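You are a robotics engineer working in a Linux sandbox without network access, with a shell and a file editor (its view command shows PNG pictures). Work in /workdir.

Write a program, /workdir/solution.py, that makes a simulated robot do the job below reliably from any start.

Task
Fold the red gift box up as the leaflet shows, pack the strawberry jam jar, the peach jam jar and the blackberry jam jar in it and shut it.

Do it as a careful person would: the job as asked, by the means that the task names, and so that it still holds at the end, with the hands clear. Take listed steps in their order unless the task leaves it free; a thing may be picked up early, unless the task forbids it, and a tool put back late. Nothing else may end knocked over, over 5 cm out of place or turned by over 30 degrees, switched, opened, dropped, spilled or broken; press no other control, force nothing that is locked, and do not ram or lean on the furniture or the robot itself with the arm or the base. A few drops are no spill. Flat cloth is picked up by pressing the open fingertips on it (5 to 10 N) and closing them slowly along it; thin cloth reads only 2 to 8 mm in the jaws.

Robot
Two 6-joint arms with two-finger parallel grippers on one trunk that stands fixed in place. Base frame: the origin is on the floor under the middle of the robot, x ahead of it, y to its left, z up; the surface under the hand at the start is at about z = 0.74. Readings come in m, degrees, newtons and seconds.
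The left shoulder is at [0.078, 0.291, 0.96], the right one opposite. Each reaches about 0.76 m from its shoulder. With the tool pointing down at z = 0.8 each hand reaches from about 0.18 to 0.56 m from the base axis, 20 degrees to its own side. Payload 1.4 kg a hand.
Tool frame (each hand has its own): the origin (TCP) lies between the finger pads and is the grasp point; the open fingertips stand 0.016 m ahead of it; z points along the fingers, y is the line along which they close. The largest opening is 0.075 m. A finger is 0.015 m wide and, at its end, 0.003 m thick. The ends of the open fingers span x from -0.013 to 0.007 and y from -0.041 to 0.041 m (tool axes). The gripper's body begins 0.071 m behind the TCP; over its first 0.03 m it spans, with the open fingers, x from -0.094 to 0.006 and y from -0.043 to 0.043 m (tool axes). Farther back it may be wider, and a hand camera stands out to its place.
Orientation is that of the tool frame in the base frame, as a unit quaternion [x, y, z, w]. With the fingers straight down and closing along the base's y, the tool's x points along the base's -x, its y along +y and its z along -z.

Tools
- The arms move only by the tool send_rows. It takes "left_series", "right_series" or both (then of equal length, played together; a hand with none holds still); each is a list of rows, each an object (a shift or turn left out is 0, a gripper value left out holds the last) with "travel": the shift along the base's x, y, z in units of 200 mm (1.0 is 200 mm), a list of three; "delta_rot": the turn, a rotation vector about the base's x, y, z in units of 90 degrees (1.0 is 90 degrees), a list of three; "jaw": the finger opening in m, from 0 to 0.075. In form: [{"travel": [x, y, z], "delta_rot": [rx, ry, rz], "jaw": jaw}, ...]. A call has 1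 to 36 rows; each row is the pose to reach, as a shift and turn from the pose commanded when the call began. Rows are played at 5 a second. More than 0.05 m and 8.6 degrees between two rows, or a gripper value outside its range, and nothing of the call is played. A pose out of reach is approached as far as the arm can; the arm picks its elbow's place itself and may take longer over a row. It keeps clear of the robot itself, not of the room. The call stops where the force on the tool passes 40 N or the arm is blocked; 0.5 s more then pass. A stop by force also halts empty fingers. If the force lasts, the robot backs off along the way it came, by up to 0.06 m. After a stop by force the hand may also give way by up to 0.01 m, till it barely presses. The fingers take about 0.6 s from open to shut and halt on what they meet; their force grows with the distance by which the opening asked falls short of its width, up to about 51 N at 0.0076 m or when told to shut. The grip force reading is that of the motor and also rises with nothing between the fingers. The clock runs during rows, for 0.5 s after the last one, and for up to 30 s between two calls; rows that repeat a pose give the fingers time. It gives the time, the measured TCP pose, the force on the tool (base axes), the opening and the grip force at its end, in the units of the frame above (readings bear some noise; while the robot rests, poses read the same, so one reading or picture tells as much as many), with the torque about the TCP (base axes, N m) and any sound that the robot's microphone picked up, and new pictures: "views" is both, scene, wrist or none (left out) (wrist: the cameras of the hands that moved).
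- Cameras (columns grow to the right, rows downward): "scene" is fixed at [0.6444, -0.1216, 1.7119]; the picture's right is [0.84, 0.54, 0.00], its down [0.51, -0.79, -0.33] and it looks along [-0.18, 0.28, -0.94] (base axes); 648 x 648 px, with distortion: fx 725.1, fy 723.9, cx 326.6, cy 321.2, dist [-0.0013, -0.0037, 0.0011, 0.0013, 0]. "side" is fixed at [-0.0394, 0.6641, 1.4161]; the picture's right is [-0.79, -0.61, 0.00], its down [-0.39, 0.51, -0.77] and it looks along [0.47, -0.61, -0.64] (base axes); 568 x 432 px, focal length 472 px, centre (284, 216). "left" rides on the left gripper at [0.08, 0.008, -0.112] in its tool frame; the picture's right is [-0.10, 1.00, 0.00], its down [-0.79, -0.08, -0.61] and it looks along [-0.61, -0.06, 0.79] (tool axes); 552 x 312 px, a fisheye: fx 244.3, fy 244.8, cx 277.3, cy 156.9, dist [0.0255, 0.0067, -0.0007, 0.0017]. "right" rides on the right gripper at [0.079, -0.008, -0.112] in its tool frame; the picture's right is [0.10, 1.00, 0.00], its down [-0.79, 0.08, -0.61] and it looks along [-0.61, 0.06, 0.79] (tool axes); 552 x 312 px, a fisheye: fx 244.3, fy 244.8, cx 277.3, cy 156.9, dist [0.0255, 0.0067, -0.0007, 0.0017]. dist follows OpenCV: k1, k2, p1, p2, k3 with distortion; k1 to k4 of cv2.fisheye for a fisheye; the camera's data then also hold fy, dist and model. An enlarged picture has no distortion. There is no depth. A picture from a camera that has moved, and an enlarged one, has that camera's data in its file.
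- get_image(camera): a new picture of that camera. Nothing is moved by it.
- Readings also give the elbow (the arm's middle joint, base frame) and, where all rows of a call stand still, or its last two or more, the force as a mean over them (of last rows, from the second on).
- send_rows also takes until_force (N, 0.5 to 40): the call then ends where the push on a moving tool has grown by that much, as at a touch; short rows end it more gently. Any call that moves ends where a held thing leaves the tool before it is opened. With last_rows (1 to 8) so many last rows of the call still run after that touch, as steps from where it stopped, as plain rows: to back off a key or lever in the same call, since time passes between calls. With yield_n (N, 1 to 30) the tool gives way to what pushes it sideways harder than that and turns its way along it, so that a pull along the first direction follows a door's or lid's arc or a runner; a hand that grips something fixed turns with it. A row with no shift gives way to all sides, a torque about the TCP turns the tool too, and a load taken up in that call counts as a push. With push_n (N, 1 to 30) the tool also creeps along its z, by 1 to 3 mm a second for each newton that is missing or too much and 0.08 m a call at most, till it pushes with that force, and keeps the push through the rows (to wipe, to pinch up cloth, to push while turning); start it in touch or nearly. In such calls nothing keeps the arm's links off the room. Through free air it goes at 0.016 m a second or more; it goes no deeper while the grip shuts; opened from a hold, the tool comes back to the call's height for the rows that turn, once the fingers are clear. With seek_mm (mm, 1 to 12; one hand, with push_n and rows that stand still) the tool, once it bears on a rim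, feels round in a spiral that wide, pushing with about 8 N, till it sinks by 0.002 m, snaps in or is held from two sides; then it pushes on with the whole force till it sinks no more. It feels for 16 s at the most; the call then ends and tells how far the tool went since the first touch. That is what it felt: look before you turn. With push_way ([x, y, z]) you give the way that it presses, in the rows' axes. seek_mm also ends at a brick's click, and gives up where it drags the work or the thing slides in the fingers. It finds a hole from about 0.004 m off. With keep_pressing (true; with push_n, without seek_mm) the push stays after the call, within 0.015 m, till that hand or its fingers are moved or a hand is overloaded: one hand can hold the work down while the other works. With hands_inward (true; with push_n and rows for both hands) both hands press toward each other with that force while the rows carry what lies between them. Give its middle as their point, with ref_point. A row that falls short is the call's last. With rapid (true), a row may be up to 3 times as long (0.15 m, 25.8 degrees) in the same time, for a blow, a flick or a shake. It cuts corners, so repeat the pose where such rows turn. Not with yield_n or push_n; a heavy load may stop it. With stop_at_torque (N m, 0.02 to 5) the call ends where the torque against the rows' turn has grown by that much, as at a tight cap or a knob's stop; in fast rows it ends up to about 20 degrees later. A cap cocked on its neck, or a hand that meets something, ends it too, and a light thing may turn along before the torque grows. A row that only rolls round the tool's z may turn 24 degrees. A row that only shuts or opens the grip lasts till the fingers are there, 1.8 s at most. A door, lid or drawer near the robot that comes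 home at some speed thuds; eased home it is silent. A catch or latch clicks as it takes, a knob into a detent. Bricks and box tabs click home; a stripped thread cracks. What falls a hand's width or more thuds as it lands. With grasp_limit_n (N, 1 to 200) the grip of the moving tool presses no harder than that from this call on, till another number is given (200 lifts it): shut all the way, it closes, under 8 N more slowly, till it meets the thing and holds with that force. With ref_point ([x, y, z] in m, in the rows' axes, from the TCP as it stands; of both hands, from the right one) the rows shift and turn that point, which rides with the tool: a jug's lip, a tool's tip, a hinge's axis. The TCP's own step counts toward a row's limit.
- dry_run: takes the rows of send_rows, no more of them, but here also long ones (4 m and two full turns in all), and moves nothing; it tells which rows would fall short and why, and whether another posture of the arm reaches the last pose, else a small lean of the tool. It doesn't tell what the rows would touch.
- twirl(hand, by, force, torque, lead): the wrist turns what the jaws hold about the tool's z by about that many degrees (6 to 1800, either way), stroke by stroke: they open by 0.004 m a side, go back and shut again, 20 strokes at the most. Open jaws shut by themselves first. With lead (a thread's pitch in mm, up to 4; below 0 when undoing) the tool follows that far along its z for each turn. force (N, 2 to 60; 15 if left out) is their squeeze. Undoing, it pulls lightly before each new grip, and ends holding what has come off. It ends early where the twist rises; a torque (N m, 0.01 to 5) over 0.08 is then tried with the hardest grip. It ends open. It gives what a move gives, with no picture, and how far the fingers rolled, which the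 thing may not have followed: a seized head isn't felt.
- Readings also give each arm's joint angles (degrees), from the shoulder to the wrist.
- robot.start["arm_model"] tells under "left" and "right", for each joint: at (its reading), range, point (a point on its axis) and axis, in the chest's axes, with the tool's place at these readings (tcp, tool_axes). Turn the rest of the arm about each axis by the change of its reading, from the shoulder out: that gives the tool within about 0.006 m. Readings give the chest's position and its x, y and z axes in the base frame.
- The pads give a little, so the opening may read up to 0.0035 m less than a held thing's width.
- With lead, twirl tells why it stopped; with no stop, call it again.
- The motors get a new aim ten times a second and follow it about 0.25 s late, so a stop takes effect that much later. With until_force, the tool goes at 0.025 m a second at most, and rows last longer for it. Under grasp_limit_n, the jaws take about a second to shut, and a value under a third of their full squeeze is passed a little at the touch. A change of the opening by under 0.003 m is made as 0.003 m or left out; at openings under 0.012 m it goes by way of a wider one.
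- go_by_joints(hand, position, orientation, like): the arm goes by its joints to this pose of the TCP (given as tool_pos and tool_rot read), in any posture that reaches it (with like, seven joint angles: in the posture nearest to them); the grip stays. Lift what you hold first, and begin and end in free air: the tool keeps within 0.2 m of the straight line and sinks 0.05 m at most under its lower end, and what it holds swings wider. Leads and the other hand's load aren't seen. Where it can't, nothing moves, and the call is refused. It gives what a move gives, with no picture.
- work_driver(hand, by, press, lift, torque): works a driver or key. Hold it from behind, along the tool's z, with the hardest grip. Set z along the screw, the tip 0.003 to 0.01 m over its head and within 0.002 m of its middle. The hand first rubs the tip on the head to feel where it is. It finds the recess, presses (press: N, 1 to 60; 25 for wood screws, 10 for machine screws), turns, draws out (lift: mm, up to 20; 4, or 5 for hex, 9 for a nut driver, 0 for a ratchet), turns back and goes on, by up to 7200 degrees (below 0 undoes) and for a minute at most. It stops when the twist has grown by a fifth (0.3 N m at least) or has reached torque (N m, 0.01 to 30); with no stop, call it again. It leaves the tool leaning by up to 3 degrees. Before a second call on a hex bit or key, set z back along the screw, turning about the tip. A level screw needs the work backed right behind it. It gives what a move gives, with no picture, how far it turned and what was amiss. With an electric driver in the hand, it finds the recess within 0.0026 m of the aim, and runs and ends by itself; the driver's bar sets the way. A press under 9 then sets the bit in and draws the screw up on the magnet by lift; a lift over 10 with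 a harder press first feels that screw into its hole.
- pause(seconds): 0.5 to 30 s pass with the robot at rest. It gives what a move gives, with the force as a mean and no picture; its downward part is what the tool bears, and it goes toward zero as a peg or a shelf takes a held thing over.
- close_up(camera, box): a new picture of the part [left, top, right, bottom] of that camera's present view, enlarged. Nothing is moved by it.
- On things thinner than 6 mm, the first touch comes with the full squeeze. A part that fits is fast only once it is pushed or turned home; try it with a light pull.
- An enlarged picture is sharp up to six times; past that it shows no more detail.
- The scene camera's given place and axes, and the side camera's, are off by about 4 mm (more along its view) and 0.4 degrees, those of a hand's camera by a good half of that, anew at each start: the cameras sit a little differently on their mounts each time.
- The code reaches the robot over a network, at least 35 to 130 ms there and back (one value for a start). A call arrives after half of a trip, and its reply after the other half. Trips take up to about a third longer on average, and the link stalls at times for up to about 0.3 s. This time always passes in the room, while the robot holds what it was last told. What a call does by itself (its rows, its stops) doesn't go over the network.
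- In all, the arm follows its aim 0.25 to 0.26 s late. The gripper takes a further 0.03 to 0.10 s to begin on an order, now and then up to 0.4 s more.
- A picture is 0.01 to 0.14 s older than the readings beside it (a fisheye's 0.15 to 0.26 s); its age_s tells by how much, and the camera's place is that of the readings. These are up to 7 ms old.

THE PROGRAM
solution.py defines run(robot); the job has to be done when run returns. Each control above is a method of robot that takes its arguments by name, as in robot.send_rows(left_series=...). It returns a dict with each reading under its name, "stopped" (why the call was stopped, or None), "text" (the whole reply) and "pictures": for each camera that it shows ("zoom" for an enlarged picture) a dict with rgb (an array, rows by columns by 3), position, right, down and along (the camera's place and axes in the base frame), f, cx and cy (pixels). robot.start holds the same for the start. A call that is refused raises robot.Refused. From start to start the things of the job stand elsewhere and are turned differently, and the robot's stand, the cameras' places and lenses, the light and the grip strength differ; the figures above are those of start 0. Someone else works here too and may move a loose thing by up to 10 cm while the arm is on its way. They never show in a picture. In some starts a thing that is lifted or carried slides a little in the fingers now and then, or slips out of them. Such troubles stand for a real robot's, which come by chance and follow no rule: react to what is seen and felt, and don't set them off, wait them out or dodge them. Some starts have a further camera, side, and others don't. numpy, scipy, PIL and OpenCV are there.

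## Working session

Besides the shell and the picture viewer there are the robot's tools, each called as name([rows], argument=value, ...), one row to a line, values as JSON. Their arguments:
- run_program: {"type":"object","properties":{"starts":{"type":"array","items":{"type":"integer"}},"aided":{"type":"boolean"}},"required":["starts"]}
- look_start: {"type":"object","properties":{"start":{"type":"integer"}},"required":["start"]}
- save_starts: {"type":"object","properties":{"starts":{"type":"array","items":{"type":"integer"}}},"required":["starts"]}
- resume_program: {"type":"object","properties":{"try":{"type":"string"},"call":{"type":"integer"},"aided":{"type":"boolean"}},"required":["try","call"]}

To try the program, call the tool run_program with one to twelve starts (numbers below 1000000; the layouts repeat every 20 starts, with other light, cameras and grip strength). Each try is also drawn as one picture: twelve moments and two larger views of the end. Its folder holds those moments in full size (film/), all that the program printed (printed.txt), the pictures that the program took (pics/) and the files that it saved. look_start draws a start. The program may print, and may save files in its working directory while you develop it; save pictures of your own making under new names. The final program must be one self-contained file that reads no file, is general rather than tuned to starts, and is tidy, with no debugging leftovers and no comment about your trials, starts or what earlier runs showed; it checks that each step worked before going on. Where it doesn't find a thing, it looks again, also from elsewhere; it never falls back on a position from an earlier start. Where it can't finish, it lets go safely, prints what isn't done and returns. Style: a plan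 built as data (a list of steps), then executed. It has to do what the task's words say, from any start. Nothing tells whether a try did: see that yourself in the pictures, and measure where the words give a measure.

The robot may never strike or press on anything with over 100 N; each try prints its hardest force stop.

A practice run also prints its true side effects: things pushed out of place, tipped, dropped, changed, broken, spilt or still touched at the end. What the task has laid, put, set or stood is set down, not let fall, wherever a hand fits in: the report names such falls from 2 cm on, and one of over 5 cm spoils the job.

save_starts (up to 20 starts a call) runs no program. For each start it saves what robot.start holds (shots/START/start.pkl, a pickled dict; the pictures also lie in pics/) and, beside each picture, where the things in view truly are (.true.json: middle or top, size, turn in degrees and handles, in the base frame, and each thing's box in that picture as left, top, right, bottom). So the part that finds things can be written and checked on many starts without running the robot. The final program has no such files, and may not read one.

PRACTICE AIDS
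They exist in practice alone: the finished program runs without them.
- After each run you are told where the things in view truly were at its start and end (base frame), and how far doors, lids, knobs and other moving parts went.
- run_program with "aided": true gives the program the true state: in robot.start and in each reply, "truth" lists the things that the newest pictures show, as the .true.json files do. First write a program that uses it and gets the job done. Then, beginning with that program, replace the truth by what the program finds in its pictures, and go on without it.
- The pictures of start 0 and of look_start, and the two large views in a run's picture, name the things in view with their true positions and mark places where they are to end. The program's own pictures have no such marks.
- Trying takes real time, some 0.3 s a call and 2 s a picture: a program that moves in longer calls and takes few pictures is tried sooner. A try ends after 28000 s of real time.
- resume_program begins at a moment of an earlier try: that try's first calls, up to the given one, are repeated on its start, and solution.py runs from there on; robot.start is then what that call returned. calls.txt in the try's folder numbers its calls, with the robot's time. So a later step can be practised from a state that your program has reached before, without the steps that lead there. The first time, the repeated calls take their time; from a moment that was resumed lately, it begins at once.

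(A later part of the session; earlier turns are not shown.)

```bash
cd /workdir; cut -c1-200 runs/094_start202/log.txt; cat src/h_survey.py
```

```text
## 5 roll the right side wall in and lock it [388. 201. -89.]
358 659s approach/let_go r(144,51,132) e(0,1,-0) g40.0 box 3,1,-1,1,0
359 663s approach/travel r(130,-22,101) e(2,-1,-3) g74.9 box 3,2,-1,1,0
362 666s roll_side/raise_outer r(114,-4,28) e(2,-2,-2) g74.9 outerR=25 innerR=20 box 2,1,-0,1,0
363 670s roll_side/raise_outer r(79,-5,82) e(0,-3,-3) g74.9 outerR=87 backearR=89 innerR=21 box 1,1,-0,2,1
364 672s build_side/roll_side r(84,-7,60) e(1,-4,-7) g46.4 outerR=89
365 675s build_side/roll_side r(73,-8,51) e(0,-4,-4) g45.4 topL=81 outerR=90 topR=69 innerR=33
366 676s build_side/roll_side r(71,-8,45) e(-0,-3,-3) g42.8 topR=79 innerR=38
367 678s build_side/roll_side r(78,-7,38) e(-0,-1,2) g28.1 topR=97 innerR=45
368 679s build_side/roll_side r(84,-7,38) e(-1,-0,7) g18.4 innerL=99 frontearR=92 backearR=91 innerR=61
369 681s lock_side/squeeze_side r(81,-7,47) e(-6,3,19) g15.5 S53 r(-0,3,0) topL=84 innerL=96 frontearR=96 topR=85 backearR=96 innerR=78 box -3,4,2,6,3
370 683s lock_side/squeeze_side r(87,-6,40) e(-4,4,12) g10.1 S46 frontearR=92 topR=69 backearR=92 innerR=106 box -3,4,2,1,0
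371 684s lock_side/squeeze_side r(88,-8,41) e(-6,5,14) g9.4 S44 frontearR=90 topR=71 backearR=90 innerR=110 box -9,5,3,2,1
372 686s lock_side/pinch r(88,-7,38) e(-4,5,10) g10.8 S6 topR=75 innerR=106 box -8,5,3,0,0
   !! {'heard': 'click'}
373 688s build_side/lock_side r(87,-7,36) e(-5,6,8) g11.2 S7 topR=80 innerR=100 box -8,5,3,0,0
374 690s lock_side/release r(88,-7,37) e(1,-0,1) g11.2 S7 box -8,5,3,1,0
375 691s lock_side/release r(86,-6,38) e(-1,1,2) g18.0 innerR=100 box -8,5,3,0,0
376 693s build_side/lock_side r(91,-12,30) e(-4,0,2) g18.0 innerR=99 box -8,5,3,0,0
377 695s lock_side/pinch r(89,-13,29) e(-7,0,1) g9.0 S22 topR=81 innerR=100 box -8,5,3,0,0
378 696s build_side/lock_side r(89,-13,28) e(-6,0,0) g9.0 S22 box -8,5,3,0,0
MARK  379 697.4
## 5 move the box to where the hands can work on it [390. 200. -89.]
380 699s let_go/release l(-87,-1,31) e(-2,-1,-1) g9.0 S21 box -8,5,3,1,0
381 700s let_go/release l(-87,-0,35) e(-2,2,2) g34.2 outerL=90 topR=82 innerR=98 box -8,5,2,1,1
382 702s park/let_go l(-86,-30,79) e(-1,5,2) g34.2 box -8,5,2,2,1
383 706s park/travel l(-339,-151,225) e(-1,-0,1) g34.2 front=89 back=89 lid=2 box -7,5,2,2,1
384 710s bring/carry r(89,-13,29) e(-1,2,-0) g9.0 S22 box 91,2,2,1,1
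385 712s let_go/release r(90,-13,28) e(-0,2,-1) g34.2 box -7,6,2,0,0
386 714s bring/let_go r(89,-41,75) e(-1,4,1) g34.2 box -6,5,1,0,0
MARK  389 715.0
## 5 see that the side walls hold [392. 109. -88.]
MARK  392 717.2
# ---------------------------------------------------------------- getting ready

def survey(job):
    """Clear the view, find the blank and the jars, and map the table."""
    first = job.view('scene')
    sights = [(first, job.arms_in(first))]
    job.rig.swing({hand: [arm.chain.posture(parking(hand).T)] for hand, arm in job.arms.items()}, OPEN)
    job.B, job.scene_fix = None, np.eye(4)
    job.look()
    zoom = job.close_up(surface(FLAT, job.B))
    T, agreeing = locate_camera(zoom, job.B, (12, 6, 3, 3), [4, 4, 8, 0.4, 0.4, 0.4])
    expect(agreeing > 80, 'the blank does not have the shape in the leaflet')
    job.scene_fix = T @ inv(zoom.T)
    for name in LID_HUES:
        job.look_for_jar(name)
    view = job.view('scene')
    sights.append((view, job.arms_in(view)))
    blank = widened(view.draw(frames(FLAT, job.B)) != 0, 3)
    job.room.survey([(view, widened(arms, 24) | blank) for view, arms in sights])


def viewpoints(job, hand, count):
    """Postures, as unlike each other as may be, from which a hand's camera sees most of the blank."""
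    arm, space, lens = job.arms[hand], Space(job, hand), View(job.robot.start['pictures'][hand])
    card = surface(FLAT, job.B)[::20]
    middle = (card.mean(0) + [380, 230 if hand == 'left' else 50, TABLE]) / 2
    found = []
    for u in np.random.default_rng(0).uniform(-1, 1, (300, 6)):
        aim = at(middle + u[:3] * [90, 90, 22] + 98 * Z, lean(heading(180 * u[3]), 55 * abs(u[4]),
                                                            heading(180 + 100 * u[5])), jaw=OPEN)
        pixels = lens.project(card, aim.T @ arm.mount) / lens.size
        in_sight = (abs(pixels - [0.5, 0.33]) < [0.43, 0.31]).all(1).mean() > 0.5
        if in_sight and job.ease(hand, [aim]) > 12 and space.clearance(arm.posture(aim.T), OPEN) > 28:
            found.append(arm.posture(aim.T))
    expect(len(found) >= count, f'the {hand} camera cannot be brought over the blank')
    scaled = np.array(found) * [2, 2, 2, 1, 1, 0.6]
    chosen = [norm(scaled - scaled.mean(0), axis=1).argmin()]
    while len(chosen) < count:
        chosen.append(cdist(scaled, scaled[chosen]).min(1).argmax())
    tour = [arm.q]
    while chosen:
        chosen.sort(key=lambda k: abs(found[k] - tour[-1]).max())
        tour.append(found[chosen.pop(0)])
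    return tour[1:]


def calibrate(job, hand):
    """Learn where an arm truly is, from how its camera sees the blank."""
    arm, sightings, B = job.arms[hand], [], job.B
    for q in viewpoints(job, hand, 8):
        job.rig.swing({hand: Space(job, hand).route(arm.row.q, q, OPEN)}, rest=3)
        view = job.view(hand)
        for reaches in ((30, 20, 12, 6, 3, 3), (3, 2)):
            view.T, agreeing = locate_camera(view, B, reaches, [10, 10, 10, 3.5, 3.5, 3.5])
        if agreeing > 50:
            sightings.append((arm.q, arm.row.way, view.T))
    job.park(hand)
    job.look()
    expect(apart(B, job.B)[0] < 2 and apart(B, job.B)[1] < 1, 'the blank was moved meanwhile')
    expect(len(sightings) >= 5, f'the {hand} camera hardly saw the blank')

    def misses(errors):
        cameras = [(arm.camera(q, way, errors=errors), T) for q, way, T in sightings]
        return np.hstack([np.r_[C[:3, 3] - T[:3, 3], 2 * turn_of(C[:3, :3] @ T[:3, :3].T)] for C, T in cameras])
    rough = solve_robustly(misses, ERROR_MEAN, 20.0, ERROR_SPREAD * 20, ERROR_MEAN, rounds=2)[0]
    errors, miss, _ = solve_robustly(misses, rough, 0.7, ERROR_SPREAD, ERROR_MEAN)
    expect(np.median(abs(miss)) < 0.9, f'the pictures of the {hand} camera disagree')
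    arm.errors = errors


# ---------------------------------------------------------------- turning the blank

def turned(v, angle):
    c, s = cos(angle), sin(angle)
    return np.stack([v[..., 0] * c - v[..., 1] * s, v[..., 0] * s + v[..., 1] * c], -1)


def slide(spot, way, step=15, count=12):
    """The places (x, y, yaw) that the blank goes through while it is pushed square on at a spot of its edge."""
    middle, gyration = np.array([0, 45]), 135
    lever = spot - middle
    spin = (lever[0] * way[1] - lever[1] * way[0]) / gyration ** 2
    scale = step / norm(way + spin * turned(lever, 90))
    yaws = np.degrees(spin * scale * np.arange(count + 1))
    steps = turned((way - spin * turned(middle, 90)) * scale, (yaws[1:] + yaws[:-1]) / 2)
    return np.c_[np.vstack([(0, 0), steps.cumsum(0)]), yaws]


PUSH_SPOTS, PUSH_WAYS = np.array([((e * x, y), (e * u, v)) for e in END for x, y, u, v in (
    (185, -42.1, 0, 1), (185, 42.1, 0, -1), (211, 22, -1, 0), (211, -22, -1, 0), (129.4, -66, -1, 0),
    (129.4, 66, -1, 0), (74.6, 207, -1, 0), (100, 180.1, -0.33, -0.94), (30, 245.2, 0, -1), (10, 245.2, 0, -1),
    (28, -104.2, 0, 1), (55, -104.2, 0, 1), (82, -104.2, 0, 1))]).swapaxes(0, 1)
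SLIDES = np.array([slide(*push) for push in zip(PUSH_SPOTS, PUSH_WAYS)])
HULL = polyline([*(corners := cv2.convexHull(surface(FLAT)[:, :2].astype('f4'))[:, 0]), corners[0]], 40)


def at_edge(push, step, side, off, height):
    """The shut fingertips off a spot of the edge, after so many steps of the push."""
    way, (x, y, yaw) = np.r_[PUSH_WAYS[push], 0], SLIDES[push, step]
    aim = at(np.r_[PUSH_SPOTS[push], height] - off * way, lean(way, 0, side * np.cross(way, Z)), jaw=0)
    return placed(pose(rot(Z, yaw), (x, y, 0)), aim)


def plan_push(job, goal):
    """The first of a few pushes that bring the blank nearest to the goal: (hand, spot, steps, camera side), or None."""
    def cost(places):
        return norm((places - goal) * [1, 0.7, 2.6], axis=-1)

    def on_map(places, points):
        flat = places[..., None, :2] + turned(points, places[..., None, 2])
        return np.concatenate([flat, np.full((*flat.shape[:-1], 1), TABLE)], -1)

    def room(places):
        return np.minimum(job.room.clearance(on_map(places, HULL)).min(-1) - 12, places[..., 0] - job.room.edge - 50)

    @lru_cache(maxsize=None)
    def ease(place, hand, push, side, step):
        return job.ease(hand, [placed(on_table(*place), at_edge(push, step, side, 12, height))
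                               for height in ((1,) if step else (1, 50))])

    def pushers(place, push, steps, needed):
        return ((hand, push, steps, side) for hand, side in product(HANDS, (-1, 1))
                if all(ease(tuple(place), hand, push, side, step) > needed for step in range(0, steps + 4, 4)))
    now = place_of(job.B)
    states, firsts, best, floor = now[None], [None], (cost(now), None), min(0, room(now)) - 2
    for level in range(5):
        start = states[:, None, None]
        places = np.concatenate([start[..., :2] + turned(SLIDES[..., :2], start[..., 2]),
                                 start[..., 2:] + SLIDES[..., 2:]], -1)
        finger = on_map(places, (PUSH_SPOTS - 15 * PUSH_WAYS)[:, None, None])[..., 0, :]
        fine = (room(places) > floor) & ((finger[..., 0] > job.room.edge + 5) | (finger[..., 0] <= finger[..., :1, 0]))
        costs = np.where(np.logical_and.accumulate(fine, -1) & (np.arange(13) > 0), cost(places), np.inf)
        kept = {}
        for k, push, steps in zip(*np.unravel_index(np.argsort(costs, None)[:2000], costs.shape)):
            place = places[k, push, steps]
            cell = tuple((place / [25, 25, 8]).round())
            if costs[k, push, steps] < np.inf and len(kept) < 40 and cell not in kept:
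                if how := next(pushers(states[k], push, steps, 10 if level else 4), None):
                    kept[cell] = place, firsts[k] or how
        if not kept or best[0] < 8 * (level + 1):
            break
        states, firsts = np.array([place for place, _ in kept.values()]), [first for _, first in kept.values()]
        best = min(best, (cost(states[0]) + 8 * (level + 1), firsts[0]), key=lambda option: option[0])
    return best[1]


def push_blank(job, goal):
    """Push the flat blank by its edges until it lies about at a place."""
    height = 0.0
    for _ in range(14):
        plan = plan_push(job, goal)
        if plan is None:
            break
        hand, push, steps, side = plan
        before, job.working = job.B, hand
        job.park(OTHER[hand])
        job.travel(hand, placed(job.B, at_edge(push, 0, side, 12, 40)))
        job.look()
        if apart(before, job.B)[0] > 12:
            continue
        job.move(hand, [at_edge(push, 0, side, 12, 9)])
        job.rig.settle(hand, 4)
        job.move(hand, [at_edge(push, 0, side, 12, height - 0.5)], speed=3, rest=1)
        job.move(hand, [at_edge(push, step, side, 3, height) for step in range(steps + 1)], speed=8, rest=3)
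        job.move(hand, [at_edge(push, steps, side, 8, 3), at_edge(push, steps, side, 8, 35)], rest=0)
        x, y, yaw = SLIDES[push, steps]
        before, job.B = job.B, job.B @ pose(rot(Z, yaw), (x, y, 0))
        job.look()
        if apart(before, job.B)[0] < 0.3 * np.hypot(x, y):
            height = max(height - 0.7, -2)
```

```bash
cd /workdir; grep -h "TROUBLE" runs/08[349]_start*/log.txt runs/09[23]_start*/log.txt | sed 's/[0-9.]\+//g' | cut -c1-110 | sort | uniq -c | sort -rn | head -40; grep -c "left the tool" runs/09[23]_start*/log.txt | tr '\n' ' '; for f in runs/09[23]_start*/log.txt runs/089*/log.txt; do awk -v f=$f '/^## 6/{s=1} /^## 7/{s=0} s&&/!!/{print f, $0}' $f | cut -c1-200; done
```

```text
     12 TROUBLE the tab did not click build_side/lock_side/expect
      8 TROUBLE the blackberry jam jar is not in sight take_jar/look_for_jar/expect
      7 TROUBLE stopped in row  (right hand): the arm was blocked (hand on something outside); the commanded pose is n
      6 TROUBLE the peach jam jar is not in sight take_jar/look_for_jar/expect
      6 TROUBLE the box does not stay put set_jar/approach
      5 TROUBLE the tab did not click build_side/lock_side
      5 TROUBLE the right fingers shut to  mm crease_top/pinch/expect
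      5 TROUBLE the box is not in sight build_side/clamp_front/take/approach/look/look/expect
      5 TROUBLE right hand out of reach, approached as far as the arm can take_jar/move/play/play
      5 TROUBLE no free way for the left arm fold_ear/clamp_front/take/approach/travel/route
      5 TROUBLE left hand out of reach, approached as far as the arm can lift_flap/move/move/play/play
      4 TROUBLE the right fingers shut to  mm bring/take/pinch/expect
      4 TROUBLE right hand out of reach, approached as far as the arm can set_jar/approach/travel/swing/play/play
      4 TROUBLE out of the left arm's reach bring/take/approach/travel/solve
      2 TROUBLE the right fingers shut to  mm take_jar/pinch/expect
      2 TROUBLE the box is not as it was left set_jar/approach/expect
      2 TROUBLE the box is not as it was left build_side/clamp_front/take/approach/expect
      2 TROUBLE the box did not get to where it is wanted bring/expect
      2 TROUBLE the blackberry jam jar is not in sight set_jar/look_for_jar/expect
      2 TROUBLE out of the left arm's reach lift_flap/move/move/solve
      2 TROUBLE no free way for the right arm take_jar/look_for_jar/views_all_round/travel/park/travel/route
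      1 TROUBLE the right fingers shut to  mm fold_ear/clamp_front/take/pinch/expect
      1 TROUBLE the right fingers shut to  mm build_side/roll_side/squeeze_side/pinch/expect
      1 TROUBLE the inner wall does not roll over build_side/roll_side/expect
      1 TROUBLE the box is not in sight survey/look/look/expect
      1 TROUBLE the box is not in sight shut_lid/press_home/look/look/expect
      1 TROUBLE the box is not as it was left raise_back/approach/expect
      1 TROUBLE the box is not as it was left build_side/roll_side/approach/expect
      1 TROUBLE the box does not stay put fold_wing/approach
      1 TROUBLE something is in the way of the lid shut_lid/expect
      1 TROUBLE right hand out of reach, approached as far as the arm can build_side/lock_side/release/grip/play/play
      1 TROUBLE right hand out of reach, approached as far as the arm can build_side/lock_side/move/move/play/play
      1 TROUBLE out of the right arm's reach shut_lid/bend_tuck/hold_tuck/take/approach/travel/solve
      1 TROUBLE out of the left arm's reach fold_wing/approach/travel/solve
      1 TROUBLE no free way for the right arm take_jar/travel/route
      1 TROUBLE a side wall has come open again check_sides/expect
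runs/092_start20/log.txt:3 runs/092_start22/log.txt:2 runs/092_start26/log.txt:4 runs/092_start27/log.txt:2 runs/092_start28/log.txt:2 runs/092_start30/log.txt:3 runs/092_start31/log.txt:0 runs/092_start32/log.txt:1 runs/092_start33/log.txt:1 runs/092_start36/log.txt:3 runs/092_start37/log.txt:2 runs/092_start38/log.txt:2 runs/093_start200/log.txt:2 runs/093_start201/log.txt:1 runs/093_start202/log.txt:4 runs/093_start203/log.txt:2 runs/093_start204/log.txt:2 runs/093_start205/log.txt:1 runs/093_start206/log.txt:2 runs/093_start207/log.txt:3 runs/093_start208/log.txt:1 runs/093_start209/log.txt:1 runs/093_start210/log.txt:3 runs/093_start211/log.txt:4 runs/089_start38/log.txt    !! {'stopped': 'stopped in row 5 (right hand): the held thing left the tool; the commanded pose is now the measured one', 'stopped in row 5 (right hand)': 'the held thing l
runs/089_start38/log.txt    !! {'stopped': 'stopped in row 5 (right hand): the held thing left the tool; the commanded pose is now the measured one', 'stopped in row 5 (right hand)': 'the held thing l
```

```bash
cd /workdir; awk '/^## 6/{s=1} /^## 7/{s=0} s' runs/093_start204/log.txt | cut -c1-200; grep -n "LOOK" runs/093_start*/log.txt | awk '{ if ($0 !~ /calls 2$/) print }' | cut -c1-200 | head -40
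```

```text
## 6 take the strawberry jam jar [387. 109. -88.]
402 747s take_jar/travel r(216,-33,80) e(-0,0,0) g58.0
   LID strawberry 120 fisheye [-2.3 -0.3  0.5]
404 749s action/take_jar r(218,-32,25) e(1,1,1) g58.0
405 751s take_jar/pinch r(218,-32,25) e(0,1,1) g40.3 S26
406 753s action/take_jar r(216,-30,80) e(-1,3,0) g40.3 S26 straw(215,-27,92)t0
MARK  407 753.8
## 6 stand the strawberry jam jar in the box [387. 109. -88.]
408 758s approach/travel r(49,-41,100) e(1,-1,-4) g40.3 S26 straw(48,-39,114)t6
411 761s action/set_jar r(46,-7,63) e(-2,1,1) g40.3 S26 straw(43,-5,78)t7
412 763s action/set_jar r(47,-0,25) e(-0,-0,1) g40.3 S26 straw(44,0,40)t7
413 765s set_jar/drop_off r(47,0,24) e(-1,0,-1) g47.3 straw(44,1,38)t0
414 768s set_jar/drop_off r(47,-39,102) e(-0,1,-1) g47.3 lid=2 tuck=18
   LID strawberry 75 fisheye [ 0.6 -2.6  0.5]
MARK  418 769.5
## 6 take the peach jam jar [387. 109. -88.]
419 774s take_jar/travel r(205,41,80) e(1,1,-0) g58.2
   LID peach 120 fisheye [-1.2 -1.   0.5]
421 776s action/take_jar r(205,49,31) e(-1,8,7) g58.2 wingR=-3 box 1,1,0,2,2 straw(45,1,40)t2
422 777s take_jar/settle r(204,49,31) e(-3,7,6) g58.2 box 1,1,0,2,2
423 778s take_jar/settle r(204,48,30) e(-4,6,6) g58.1 box 1,1,0,2,2
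424 779s take_jar/settle r(204,48,30) e(-4,6,5) g58.2 box 1,1,0,2,2
425 781s take_jar/pinch r(216,27,11) e(8,-15,-14) g38.6 S26 r(-3,-2,0) wingR=-1 straw(45,1,38)t0
426 783s action/take_jar r(210,34,69) e(4,-7,-10) g38.6 S26 peach(197,51,98)t1
MARK  427 784.0
## 6 stand the peach jam jar in the box [387. 109. -88.]
428 788s approach/travel r(2,-42,100) e(1,-2,-4) g38.6 S26 peach(-18,-43,130)t8
   LOOK 430 [-1.4 -1.5 -0.1] 0.62 calls 2
431 791s action/set_jar r(-4,-7,62) e(-1,1,1) g38.6 S26 peach(-23,-8,92)t9
432 793s action/set_jar r(2,-1,25) e(0,-0,1) g38.6 S26 peach(-18,-2,54)t9
433 795s set_jar/drop_off r(1,1,24) e(-1,1,0) g47.6 peach(-19,1,38)t0
434 798s set_jar/drop_off r(1,-39,102) e(0,1,-1) g47.6
   LID strawberry 75 fisheye [-1.2  2.4  0.5]
   LID peach 75 fisheye [1.1 0.4 0.5]
UNFINISHED {'front': 90, 'tuck': 16, 'back': 88, 'lid': 5, 'innerR': 96, 'innerL': 96, 'back earR': 90, 'front earR': 90, 'outerR': 90, 'topR': 84, 'back earL': 90, 'front earL': 90, 'outerL': 92, 'to
MARK  438 799.7
## 6 take the peach jam jar [387. 110. -88.]
439 801s take_jar/travel r(-17,-40,105) e(-0,-0,1) g53.6
   LID peach 120 fisheye [ 0.1 -0.1  0.5]
441 804s action/take_jar r(-16,1,23) e(-0,-2,-1) g53.6
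442 806s take_jar/pinch r(-17,2,23) e(-1,-0,-1) g41.6 S26
443 809s action/take_jar r(-17,-41,103) e(-1,0,-1) g41.6 S26 peach(-18,-41,116)t0
MARK  444 810.2
## 6 stand the peach jam jar in the box [387. 110. -88.]
445 811s approach/travel r(2,-41,98) e(2,1,-5) g41.6 S26 peach(1,-41,112)t1
   LOOK 447 [-1.4 -1.3 -0.2] 0.58 calls 2
448 814s action/set_jar r(-5,-8,62) e(-2,1,1) g41.6 S26 peach(-7,-8,78)t0
449 817s action/set_jar r(1,-1,26) e(1,-1,2) g41.6 S26 peach(-1,-2,40)t0
450 819s set_jar/drop_off r(0,0,25) e(-0,0,1) g47.6 peach(-1,-2,38)t0
451 822s set_jar/drop_off r(0,-40,103) e(-0,1,-0) g47.6
   LOOK 453 [-1.5 -1.3 -0.1] 0.61 calls 2
   LID strawberry 75 fisheye [-1.   0.9  0.5]
   LID peach 75 fisheye [ 0.1 -0.6  0.5]
MARK  455 823.5
## 6 take the blackberry jam jar [387. 110. -88.]
456 829s take_jar/travel r(192,115,79) e(-2,0,-1) g57.6
   LID blackberry 120 fisheye [-2.2 -1.8  0.5]
458 831s action/take_jar r(193,114,24) e(-1,-1,-0) g57.6
459 833s take_jar/pinch r(193,114,24) e(-1,-0,-1) g40.3 S27
460 835s action/take_jar r(193,117,79) e(-1,2,0) g40.3 S26 black(190,120,94)t0
MARK  461 836.1
## 6 stand the blackberry jam jar in the box [387. 110. -88.]
462 841s approach/travel r(-44,-42,100) e(1,-1,-4) g40.3 S27 black(-46,-41,114)t7
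465 844s action/set_jar r(-49,-6,61) e(-1,1,-0) g40.3 S26 black(-52,-5,76)t7
466 847s action/set_jar r(-45,-1,25) e(-0,-1,1) g40.3 S27 black(-48,-1,40)t7
467 849s set_jar/drop_off r(-45,0,25) e(-0,-0,1) g47.3 black(-48,1,38)t0
468 852s set_jar/drop_off r(-45,-39,103) e(-0,1,-1) g47.3
   LID strawberry 75 fisheye None
   LID peach 75 fisheye [ 0.4 -0.6  0.5]
   LID blackberry 75 fisheye [ 0.  -1.1  0.5]
MARK  472 853.4
runs/093_start202/log.txt:381:   LOOK 491 [ 0.4  0.8 -0. ] 0.76 innerR:65-26 calls 5
runs/093_start205/log.txt:405:   LOOK 526 [-0.3 -0.5  0.2] 0.90 wingL:90-6 calls 1
runs/093_start209/log.txt:35:   LOOK 86 [ 0.5 -0.2  0.1] 0.85 calls 5
runs/093_start211/log.txt:413:   LOOK 545 [-0.2  0.5  0.2] 0.93 wingL:93-7 calls 1
```

```bash
cd /workdir; cat src/f_room.py; python3 - <<'E'
import glob,re,numpy as np
for f in sorted(glob.glob('runs/09[23]_start*/log.txt'))+sorted(glob.glob('runs/089_start*/log.txt')):
    out=[];cur=[]
    for l in open(f):
        if l.startswith('## 6 take') and cur: out.append(cur);cur=[]
        m=re.search(r'r\((.*?)\) e.* g(\S+) S\d+.*(straw|peach|black)\((.*?)\)t(\d+)',l)
        if m and float(m[2])>30:
            d=np.array(eval(m[4]))-eval(m[1]); cur.append((d[2],int(m[5])))
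    out.append(cur)
    print(f[5:17],' | '.join(' '.join('%d/%d'%x for x in c) for c in out))
E
```

```text
# ---------------------------------------------------------------- the room

class Room:
    """The table's front edge, the loose jars, and how far each spot is from something low or tall."""
    CELL = 5
    XS, YS = np.arange(100, 860, CELL), np.arange(-700, 800, CELL)
    LOW, TALL = TABLE + 14, TABLE + 230

    def __init__(self):
        self.edge, self.jars = 0.0, {}
        self.taken = self.low = np.zeros((len(self.XS), len(self.YS)), bool)
        self.measure()

    def survey(self, sights):
        """Map what shows in some view and is bare table in none; the tray is what lies under the jars.

        Each sight is a view and its pixels that tell nothing.
        """
        bare = seen = np.zeros(self.taken.shape, bool)
        for view, hidden in sights:
            buff, (warm, yellow) = is_buff(view.rgb) & ~hidden, hues(view.rgb)
            warm, yellow, green = (c / np.median(c[buff]) for c in (warm + 1, yellow, view.rgb[..., 1]))
            plain = buff & (abs(warm - 1) < 0.085) & (yellow > 0.62) & (green > 0.5)
            bare, seen = (old | (view.from_above(image, self.XS, self.YS, TABLE) > 0.5)
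                          for old, image in ((bare, plain), (seen, ~hidden)))
        ahead = abs(self.YS - 50) < 400
        share = bare[:, ahead].sum(1) / (seen[:, ahead].sum(1) + 5)
        self.edge = self.XS[np.argmax(share > 0.6)]
        over_table = (self.XS[:, None] > self.edge + 10) & (bare.sum(0) > 2)
        taken = cv2.morphologyEx((seen & ~bare & over_table).astype('u1'), cv2.MORPH_CLOSE, np.ones((5, 5)))
        cells = np.stack(np.meshgrid(self.XS, self.YS, indexing='ij'), -1)
        from_jars = np.min([norm(cells - jar[:2], axis=2) for jar in self.jars.values()], axis=0)
        self.taken = (cv2.morphologyEx(taken, cv2.MORPH_OPEN, np.ones((4, 4))) > 0) | (from_jars < 52)
        self.low = from_jars < 115
        self.measure()

    def measure(self):
        self.spaces = [np.minimum(cv2.distanceTransform((~(self.taken & kind)).astype('u1'), cv2.DIST_L2, 5), 99)
                       * self.CELL for kind in (self.low, ~self.low)]

    def clearance(self, points):
        """Each point's distance from the things on the table."""
        i, j = (np.clip(np.round((points[..., k] - axis[0]) / self.CELL), 0, len(axis) - 1).astype(int)
                for k, axis in enumerate((self.XS, self.YS)))
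        things = [(space[i, j], top) for space, top in zip(self.spaces, (self.LOW, self.TALL))]
        things += [(norm(points[..., :2] - top[:2], axis=-1) - JAR_WIDTH / 2, top[2]) for top in self.jars.values()]
        return np.min([np.hypot(np.maximum(beside, 0), np.maximum(points[..., 2] - top, 0))
                       for beside, top in things], axis=0)


class Space:
    """What one arm has to keep clear of."""

    def __init__(self, job, hand):
        self.job, self.arm, other = job, job.arms[hand], job.arms[OTHER[hand]]
        box = np.zeros((1, 3)) if job.B is None else surface(job.angles, job.B)
        self.obstacles = list(zip(map(cKDTree, (*other.body(other.q, other.gap), box)), (18, 18 + LINK_RADIUS, CARD / 2)))

    def from_other_arm(self, q, gap):
        return min(tree.query(points)[0].min() - radius - thickness
                   for points, radius in zip(self.arm.body(q, gap), (0, LINK_RADIUS))
                   for tree, thickness in self.obstacles[:2])

    def clearance(self, q, gap):
        hand, links = self.arm.body(q, gap)
        found = [hand[:, 2].min() - TABLE, self.arm.chain.from_trunk(q, gap) + 8]
        for points, radius in ((hand, 0), (links, LINK_RADIUS)):
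            found.append(self.job.room.clearance(points).min() - radius)
            for tree, thickness in self.obstacles:
                near = tree.query(points, distance_upper_bound=radius + thickness + 30)[0].min()
                found.append(near - radius - thickness)
        return min(found)

    def route(self, start, goal, gap):
        """Postures that lead from start to goal, with straight joint moves between them."""
        chain, stops = self.arm.chain, [start, goal]
        for q in (start, goal):
            T = chain.tool(q)
            level = (T[:3, 3] - chain.points[0]) * [1, 1, 0]
            upright = pose(lean(X, 0, -level), T[:3, 3])
            home, inward = np.array([330, chain.points[0, 1] * 1.25, 1000]) - T[:3, 3], 0.3 * Z - unit(level)
            for back, move, straighten in ((45, 0 * Z, 0), (0, 50 * Z, 0), (50, 60 * Z, 0), (110, 20 * Z, 0),
                                           (0, 130 * Z, 0.3), (40, 170 * Z, 0.6), (0, home, 0), (0, home, 1),
                                           (0, 80 * inward, 0), (0, 150 * inward, 0.5)):
                stops.append(chain.posture(shift(move) @ blend(T, upright, straighten) @ shift(0, 0, -back)))
        for t, up in product((0.3, 0.7), (0, 70)):
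            stops.append(chain.posture(shift(0, 0, up) @ blend(chain.tool(start), chain.tool(goal), t)))
        stops = np.array(stops[:2] + [q for q in stops[2:] if chain.margin(q) > 3])
        at_ends = np.array([self.clearance(q, gap) for q in (start, goal)]) - 2
        weight = np.array([8, 8, 6, 4, 4, 1.5])     # about how many mm the hand goes for a degree of each joint

        def is_free(a, b, slack):
            way = np.linspace(a, b, int(norm((b - a) * weight) / 18) + 2)
            needed = np.minimum(14, (at_ends + 0.12 * cdist(way * weight, stops[:2] * weight)).min(1)) - slack
            return all(self.clearance(way[k], gap) > needed[k] for k in np.argsort(np.arange(len(way)) % 4))
        for slack in (0, 4, 9, 13):
            costs, free = cdist(stops, stops, 'chebyshev') + 10, set()
            while (before := dijkstra(costs, indices=0, return_predecessors=True)[1])[1] >= 0:
                path = [1]
                while path[0]:
                    path.insert(0, before[path[0]])
                for leg in zip(path, path[1:]):
                    if leg not in free and not is_free(*stops[list(leg)], slack):
                        costs[leg] = np.inf
                        break
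                    free.add(leg)
                else:
                    return stops[path[1:]]
        raise Cramped(f'no free way for the {self.arm.side} arm')


092_start20/ 15/0 16/7 15/7 15/7 | 14/0 15/7 16/8 15/7 | 14/0 16/7 16/7 16/7
092_start22/ 14/1 18/6 17/7 17/7 | 14/0 14/0 18/7 17/7 17/7 | 18/0 18/0 23/7 22/7 21/7
092_start26/ 15/0 13/6 13/7 14/7 | 16/0 15/7 15/20 15/6 16/7 15/7 | 20/0 18/7 19/7 19/7
092_start27/ 15/1 15/8 13/20 14/7 13/20 14/7 14/20 14/7 14/19 12/19 14/7 14/19 15/7 13/19 14/7 13/19 14/7 14/19 15/7 12/18 13/7 13/18 14/7 12/18 14/7 11/18 12/18 13/7 13/18 14/7 12/18 14/7 12/18 13/7 12/18 13/18 9/7 8/18 10/7 9/18 9/7 9/18 8/7 9/18 8/18 10/2 10/0
092_start28/ 14/0 14/6 15/8 14/7 | 16/0 18/0 16/7 17/8 17/7 | 15/1 16/7 15/7 16/7
092_start30/ 13/0 15/0 15/6 15/7 16/7 | 14/0 14/6 13/7 14/7 | 15/0 15/6 16/7 15/7
092_start31/ 
092_start32/ 15/0 15/6 16/7 15/7 | 15/0 16/7 15/7 15/7 | 17/1 14/7 16/8 16/7
092_start33/ 16/0 16/6 16/7 17/7 | 15/7 10/4 9/7 10/7 9/7 | 16/0 17/0 18/7 17/7 17/7
092_start36/ 11/0 13/6 14/7 13/7 | 16/1 15/7 16/8 15/7 | 16/1 17/7 18/7 17/7
092_start37/ 12/1 15/17 15/17 16/17 | 14/0 15/1 17/7 18/8 18/8 | 13/0 16/7 16/7 16/7
092_start38/ 15/0 14/7 15/7 15/7 | 14/0 14/0 15/6 15/7 15/7 | 15/0 14/6 10/7 10/7
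093_start200 14/0 13/6 15/8 15/7 | 15/0 16/6 16/7 17/7 | 17/0 17/7 17/7 17/7
093_start201 15/0 15/7 15/8 15/7 | 14/1 15/6 15/7 14/7 | 8/0 9/4 8/7 10/8 8/8
093_start202 
093_start203 14/1 14/7 16/7 14/7 | 14/1 15/6 14/7 14/7 | 15/0 17/7 17/7 16/7
093_start204 12/0 14/6 15/7 15/7 | 27/0 29/1 30/8 30/9 29/9 | 13/0 14/1 16/0 14/0 | 15/0 14/7 15/7 15/7
093_start205 14/0 13/7 13/7 14/7 | 15/1 15/7 15/7 15/7 | 17/1 17/7 17/7 17/7
093_start206 16/0 15/6 16/7 16/7 | 16/0 14/7 15/8 14/7 | 15/0 14/7 15/7 15/7
093_start207 14/0 13/6 13/7 14/7 | 14/0 14/7 13/7 14/7 | 16/0 15/7 16/7 15/7
093_start208 13/0 15/7 16/8 15/7 | 15/0 16/7 17/7 16/7 | 17/0 16/7 16/7 16/7
093_start209 12/0 14/0 13/6 13/7 14/7 | 15/0 14/7 14/7 16/7 | 14/0 14/6 15/7 13/7
093_start210 14/0 15/7 15/7 16/7 | 16/0 15/7 15/7 15/7 | 15/0 15/7 14/7 15/7
093_start211 13/3 13/13 14/14 14/13 | 14/0 13/6 14/7 14/7 | 15/0 15/6 14/7 14/6
089_start21/ 15/0 14/6 15/7 14/7 | 16/0 16/7 15/7 15/7 | 11/3 9/4 8/7 8/7 9/7
089_start23/ 13/1 15/6 14/7 14/7 | 15/0 14/7 16/7 15/7 | 15/0 14/7 16/7 15/7
089_start24/ 12/0 14/6 14/7 14/7 | 14/0 16/7 16/7 15/7 | 13/0 15/7 16/7 14/7
089_start25/ 13/0 13/1 14/6 13/7 14/7 | 14/0 15/1 14/7 15/7 15/7 | 17/1 18/7 18/7 17/7
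089_start26/ 
089_start28/ 
089_start29/ 14/0 15/7 15/8 14/7 | 15/0 15/7 15/7 15/7 | 16/0 16/7 16/7 16/7
089_start32/ 14/0 13/7 15/8 15/7 | 14/0 15/7 16/7 15/7 | 16/0 15/6 16/7 15/7
089_start34/ 15/1 14/7 16/8 15/7 | 17/1 14/7 16/7 15/7 | 15/1 13/6 14/8 14/7
089_start35/ 14/0 14/6 14/8 15/7 | 13/0 13/0 14/6 14/7 14/7 | 15/0 13/7 14/8 14/8
089_start38/ 13/0 14/6 15/21 13/6 15/21 15/7 15/21 15/7 14/21 15/7 13/21 14/6 14/21 14/7 15/7 15/7 | 16/0 16/6 16/7 16/6 | 17/1 16/7 16/7 16/7
089_start39/ 14/0 12/6 14/7 14/7 | 14/0 15/0 14/6 15/7 15/7 | 17/0 9/7 10/7 10/7
```

```bash
cd /workdir; sed -n 1,225p src/b_arm.py
```

```text
# ---------------------------------------------------------------- the arms

JOINTS = [0, 1, 3, 4, 5, 6]
STIFFNESS = np.array([80, 80, 80, 10, 10, 10.0])      # of the joints, N m per radian
LINK_WEIGHTS = np.array([1.47, 0.98, 0.47, 0.4, 0.7]) * 9.81
# How far a joint trails its command: by friction, by more of it for each N m, by weight that is not made up for.
FRICTION = np.array([0.31, 0.1, 0.1, 0.6, 0.54, 0.6])
GEAR_FRICTION = np.array([0, 0.118, 0.16, 0.78, 0.9, 0.7])
DROOP = np.array([0, 0.008, 0.043, 0, 0, 0])
# What lies between a motor's reading and its link: sag per N m, free play, backlash.
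SAG = np.array([0, 0.045, 0.01, 0.35, 0.2, 0.3])
PLAY = np.array([0, 0, 0, 0.15, 0.15, 0.15])
BACKLASH = np.array([0.14, 0.06, 0.02, 0.075, 0.09, 0.12])
# The unknowns of an arm: the pose of its foot, its joints' offsets, the pose of its camera.
ERROR_MEAN = np.r_[0, 0, -1.3, 0, -0.8, 0, 0, 0.55, np.zeros(10)]
ERROR_SPREAD = np.r_[14, 6, 2, 0.25, 0.3, 0.35, 0.35, 0.15, 0.35, 2.2, 1.7, 1.6, 2.3, 1.3, 2, 0.2, 0.2, 0.2]
FREE = np.zeros(6)
TIP = np.array([0, 0, 16.0])
OPEN = 75
LINK_RADIUS = 42
LEAST_SHUT = 9.5    # the fingers may miss an order to shut that comes in small steps
MOST_GIVE = 78      # commanded much farther beyond what it presses on, an arm counts as blocked


def read_pose(reply, side):
    return pose(Rotation.from_quat(reply[side + '_tool_rot']).as_matrix(),
                np.multiply(reply[side + '_tool_pos'], 1000))


def camera_pose(picture):
    axes = np.c_[picture['right'], picture['down'], picture['along']]
    return pose(Rotation.from_matrix(axes).as_matrix(), np.multiply(picture['position'], 1000))


@lru_cache(maxsize=None)
def hand_points(gap):
    """Points on the surface of a hand, in its tool frame."""
    parts = []
    for s in (-1, 1):
        for z, y, back in (((16, -15, -32, -50, -68), (0, 0, 2, 4, 4), (-6, -38, -55, -94, -94)),
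                           ((16, -10, -32, -50, -68), (2.5, 7, 18, 27, 27), (-6, -32, -55, -94, -94))):
            for t in (0, 0.33, 0.67, 1):
                parts.append(np.c_[6 + t * (np.array(back) - 6), s * (gap / 2 + np.array(y)), z])
    rack = max(44, 65 - gap / 2)
    for z, front, back, y in ((-64, 6, -94, 44), (-86, 6, -94, 44), (-68, -5, -85, rack), (-86, -5, -85, rack)):
        parts.append([(front, y, z), (front, -y, z), (back, -y, z), (back, y, z), (front, y, z)])
    parts += [[(-44 + 29 * cos(a), 29 * sin(a), z) for z in (-86, -200)] for a in range(0, 360, 60)]
    parts.append([(-15, 0, -123), (75, 0, -123)])
    parts += [[(85 + x, y, -121 + z) for y in (-19, 19)] for x, z in ((15, 0), (-15, 0), (0, 15), (0, -15))]
    return np.vstack([polyline(part, 13) for part in parts])


class Chain:
    """The kinematics of one arm, as its motors read."""

    def __init__(self, start, side):
        model = start['arm_model'][side]
        chest = pose(np.array(start['chest axes']).T, np.multiply(start['chest position'], 1000))
        self.q0 = np.array(model['at'])[JOINTS]
        self.limits = np.array(model['range'])[JOINTS]
        self.points = apply(chest, np.array(model['point'])[JOINTS] * 1000)
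        self.axes = unit(np.array(model['axis'])[JOINTS] @ chest[:3, :3].T)
        axes = Rotation.from_matrix(chest[:3, :3] @ np.array(model['tool_axes']).T).as_matrix()
        self.T0 = pose(axes, apply(chest, np.multiply(model['tcp'], 1000)))

    def links(self, q):
        """The tool's pose and each joint's place and axis."""
        R, p, points, axes = np.eye(3), np.zeros(3), [], []
        for point, axis, angle in zip(self.points, self.axes, q - self.q0):
            points.append(R @ point + p)
            axes.append(R @ axis)
            Q = rot(axis, angle)
            p, R = p + R @ (point - Q @ point), R @ Q
        return pose(R, p) @ self.T0, np.array(points), np.array(axes)

    def tool(self, q):
        return self.links(q)[0]

    def jacobian(self, q):
        """The tool's pose and its motion (m, radians) for a radian of each joint."""
        T, points, axes = self.links(q)
        return T, np.vstack([np.cross(axes, T[:3, 3] - points).T / 1000, axes.T])

    def load(self, q, push=FREE):
        """Joint torques (N m) from the arm's weight, less those of a push by the tool."""
        T, P, axes = self.links(q)
        centres = np.array([(P[1] + P[2]) / 2, (P[2] + P[3]) / 2, (P[3] + P[4]) / 2, P[5],
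                            apply(T, [-35, 0, -110])])
        torque = np.zeros(6)
        for j in range(1, 6):
            lever = LINK_WEIGHTS[j - 1:] @ (centres[j - 1:] - P[j]) / 1000
            torque[j] = axes[j, 1] * lever[0] - axes[j, 0] * lever[1]
        return torque - self.jacobian(q)[1].T @ push if push.any() else torque

    def reach(self, G, q, rounds=30):
        """Joint angles near q that give the pose G, and by how much they miss it."""
        weight = np.array([1, 1, 1, 0.2, 0.2, 0.2])
        for _ in range(rounds):
            T, J = self.jacobian(q)
            miss = weight * np.r_[(G[:3, 3] - T[:3, 3]) / 1000, np.radians(turn_of(G[:3, :3] @ T[:3, :3].T))]
            if norm(miss) < 2e-5:
                break
            J = J * weight[:, None]
            step = np.degrees(np.linalg.solve(J.T @ J + 1e-5 * np.eye(6), J.T @ miss))
            q = np.clip(q + step * min(1, 25 / (max(abs(step)) + 1e-9)), *self.limits.T)
        return q, norm(miss) * 1000

    def posture(self, G):
        """The elbow-up joint angles for a pose, in closed form; None out of reach."""
        P, A = self.points, self.axes
        out0 = np.cross(A[1], Z)
        out0 *= np.sign(out0 @ (P[3] - P[0]))
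        across0, z0, z = np.cross(Z, out0), self.T0[:3, 2], G[:3, 2]
        wrist0 = P[5] + A[5] * ((P[4] - P[5]) @ A[5])
        wrist = apply(G @ inv(self.T0), wrist0)
        out = unit((wrist - P[0]) * [1, 1, 0])

        def plane(v, way):
            return complex(v @ way, -v[2])
        upper, fore, last = (plane(v, out0) for v in (P[2] - P[1], P[3] - P[2], wrist0 - P[3]))
        hand = plane(z, out) / (abs(plane(z, out)) + 1e-12) * abs(last)
        span = plane(wrist - P[0], out) - plane(P[1] - P[0], out0) - hand
        k = (abs(upper) ** 2 + abs(span) ** 2 - abs(fore) ** 2) / (2 * abs(upper) * abs(span))
        if abs(k) >= 1:
            return None
        elbow = span / abs(span) * abs(upper) * np.exp(-1j * np.arccos(k))
        t = np.angle([elbow / upper, (span - elbow) / fore, hand / last])
        change = np.degrees([np.arctan2(out @ across0, out @ out0), t[0], t[1] - t[0], t[2] - t[1],
                             np.arcsin(z0 @ across0) - np.arcsin(np.clip(z @ np.cross(Z, out), -1, 1)), 0])
        sign = np.sign((A * [Z, across0, across0, across0, np.cross(across0, wrist0 - P[3]), z0]).sum(1))
        change *= sign
        rest = self.tool(self.q0 + change)[:3, :3].T @ G[:3, :3]
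        change[5] = sign[5] * np.degrees(np.arctan2(rest[1, 0], rest[0, 0]))
        middle = self.limits.mean(1)
        return (self.q0 + change - middle + 180) % 360 - 180 + middle

    def margin(self, q):
        """How far a posture is from the nearest joint limit, or from an elbow that is nearly straight."""
        return -99 if q is None else min((q - self.limits[:, 0]).min(), (self.limits[:, 1] - q).min(), q[2] - 32)

    def from_trunk(self, q, gap):
        """How far the hand stays out of the space that the robot keeps free round its stand and shoulders."""
        points = apply(self.tool(q), hand_points(round(gap)))
        shoulders = self.points[0, :2] * [[1, 1], [1, -1]]
        stand = np.hypot(np.maximum(points[:, 0] - 155, 0), np.maximum(points[:, 2] - 895, 0)) - 18
        columns = np.hypot(cdist(points[:, :2], shoulders).min(1), np.maximum(points[:, 2] - 1050, 0)) - 100
        return min(stand.min(), columns.min())


Row = namedtuple('Row', 'command q way push jaw')


class Arm:
    """One arm: where its tool truly is, and what to command to get it somewhere."""

    def __init__(self, start, side):
        self.side, self.chain = side, Chain(start, side)
        self.errors = ERROR_MEAN
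        self.mount = inv(read_pose(start, side)) @ camera_pose(start['pictures'][side])
        self.read(start)
        self.row = Row(read_pose(start, side), self.q, np.zeros(6), FREE, OPEN)
        self.bias, self.cargo = np.zeros(6), np.zeros((0, 3))

    def read(self, reply):
        coarse = np.array(reply[self.side + '_joint angles'], float)[JOINTS]
        self.q = self.chain.reach(read_pose(reply, self.side), coarse, 4)[0]
        self.gap = reply[self.side + '_finger_gap'] * 1000
        self.squeeze = reply[self.side + '_grasp_force']

    def true_pose(self, q, way=0.0, push=FREE, errors=None):
        """The tool's true pose at readings q; way tells how each joint last turned."""
        e = self.errors if errors is None else errors
        load = self.chain.load(q, push)
        bent = q + e[6:12] + SAG * (load - [0, 8, 5, 0, 0, 0]) + PLAY * np.tanh(load / 0.1) - BACKLASH * way
        foot = shift(self.chain.points[0])
        return foot @ twist(e[:6]) @ inv(foot) @ self.chain.tool(bent)

    def camera(self, q, way, push=FREE, errors=None):
        e = self.errors if errors is None else errors
        return self.true_pose(q, way, push, e) @ twist(e[12:]) @ self.mount

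    @property
    def now(self):
        return self.true_pose(self.q, self.row.way, self.row.push)

    @property
    def aim(self):
        return self.true_pose(self.row.q, self.row.way, self.row.push)

    def posture(self, G):
        """About the readings at which the tool truly has the pose G; None out of reach."""
        q = self.chain.posture(G @ shift(0, 0, -10))
        return q if q is None else self.chain.posture(G @ inv(self.true_pose(q)) @ self.chain.tool(q))

    def solve(self, G, q, way=0.0, push=FREE):
        """The readings near q at which the tool truly has the pose G."""
        for _ in range(3):
            q, miss = self.chain.reach(G @ inv(self.true_pose(q, way, push)) @ self.chain.tool(q), q)
        if miss > 3:
            raise Cramped(f'out of the {self.side} arm\'s reach')
        return q

    def give(self, q, push):
        """How far the soft joints have to be commanded beyond q for a push."""
        if not push.any():
            return np.zeros(6)
        T, J = self.chain.jacobian(q)
        give = np.degrees(J.T @ push / STIFFNESS)
        return give * min(1, MOST_GIVE / (apart(T, self.chain.tool(q + give))[0] + 1e-9))

    def make_row(self, q, way, push, jaw):
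        """Command beyond q by what joint friction and the wanted push take up, as far as the robot allows."""
        load, give = self.chain.load(q, push), self.give(q, push)
        asked = q + way * (FRICTION + GEAR_FRICTION * abs(load)) - DROOP * load + self.bias
        while norm(give) > 1 and self.chain.from_trunk(asked + give, jaw) < 2:
            give *= 0.93
        return Row(self.chain.tool(np.clip(asked + give, *self.chain.limits.T)), q, way, push, jaw)

    def body(self, q, gap):
        """Points on the hand and what it carries, and points along the middle of the links."""
        joints = self.chain.links(q)[1]
        links = np.vstack([np.linspace(a, b, 8) for a, b in zip(joints[1:5], joints[2:6])])
        return apply(self.true_pose(q), np.vstack([hand_points(round(gap)), self.cargo])), links
```

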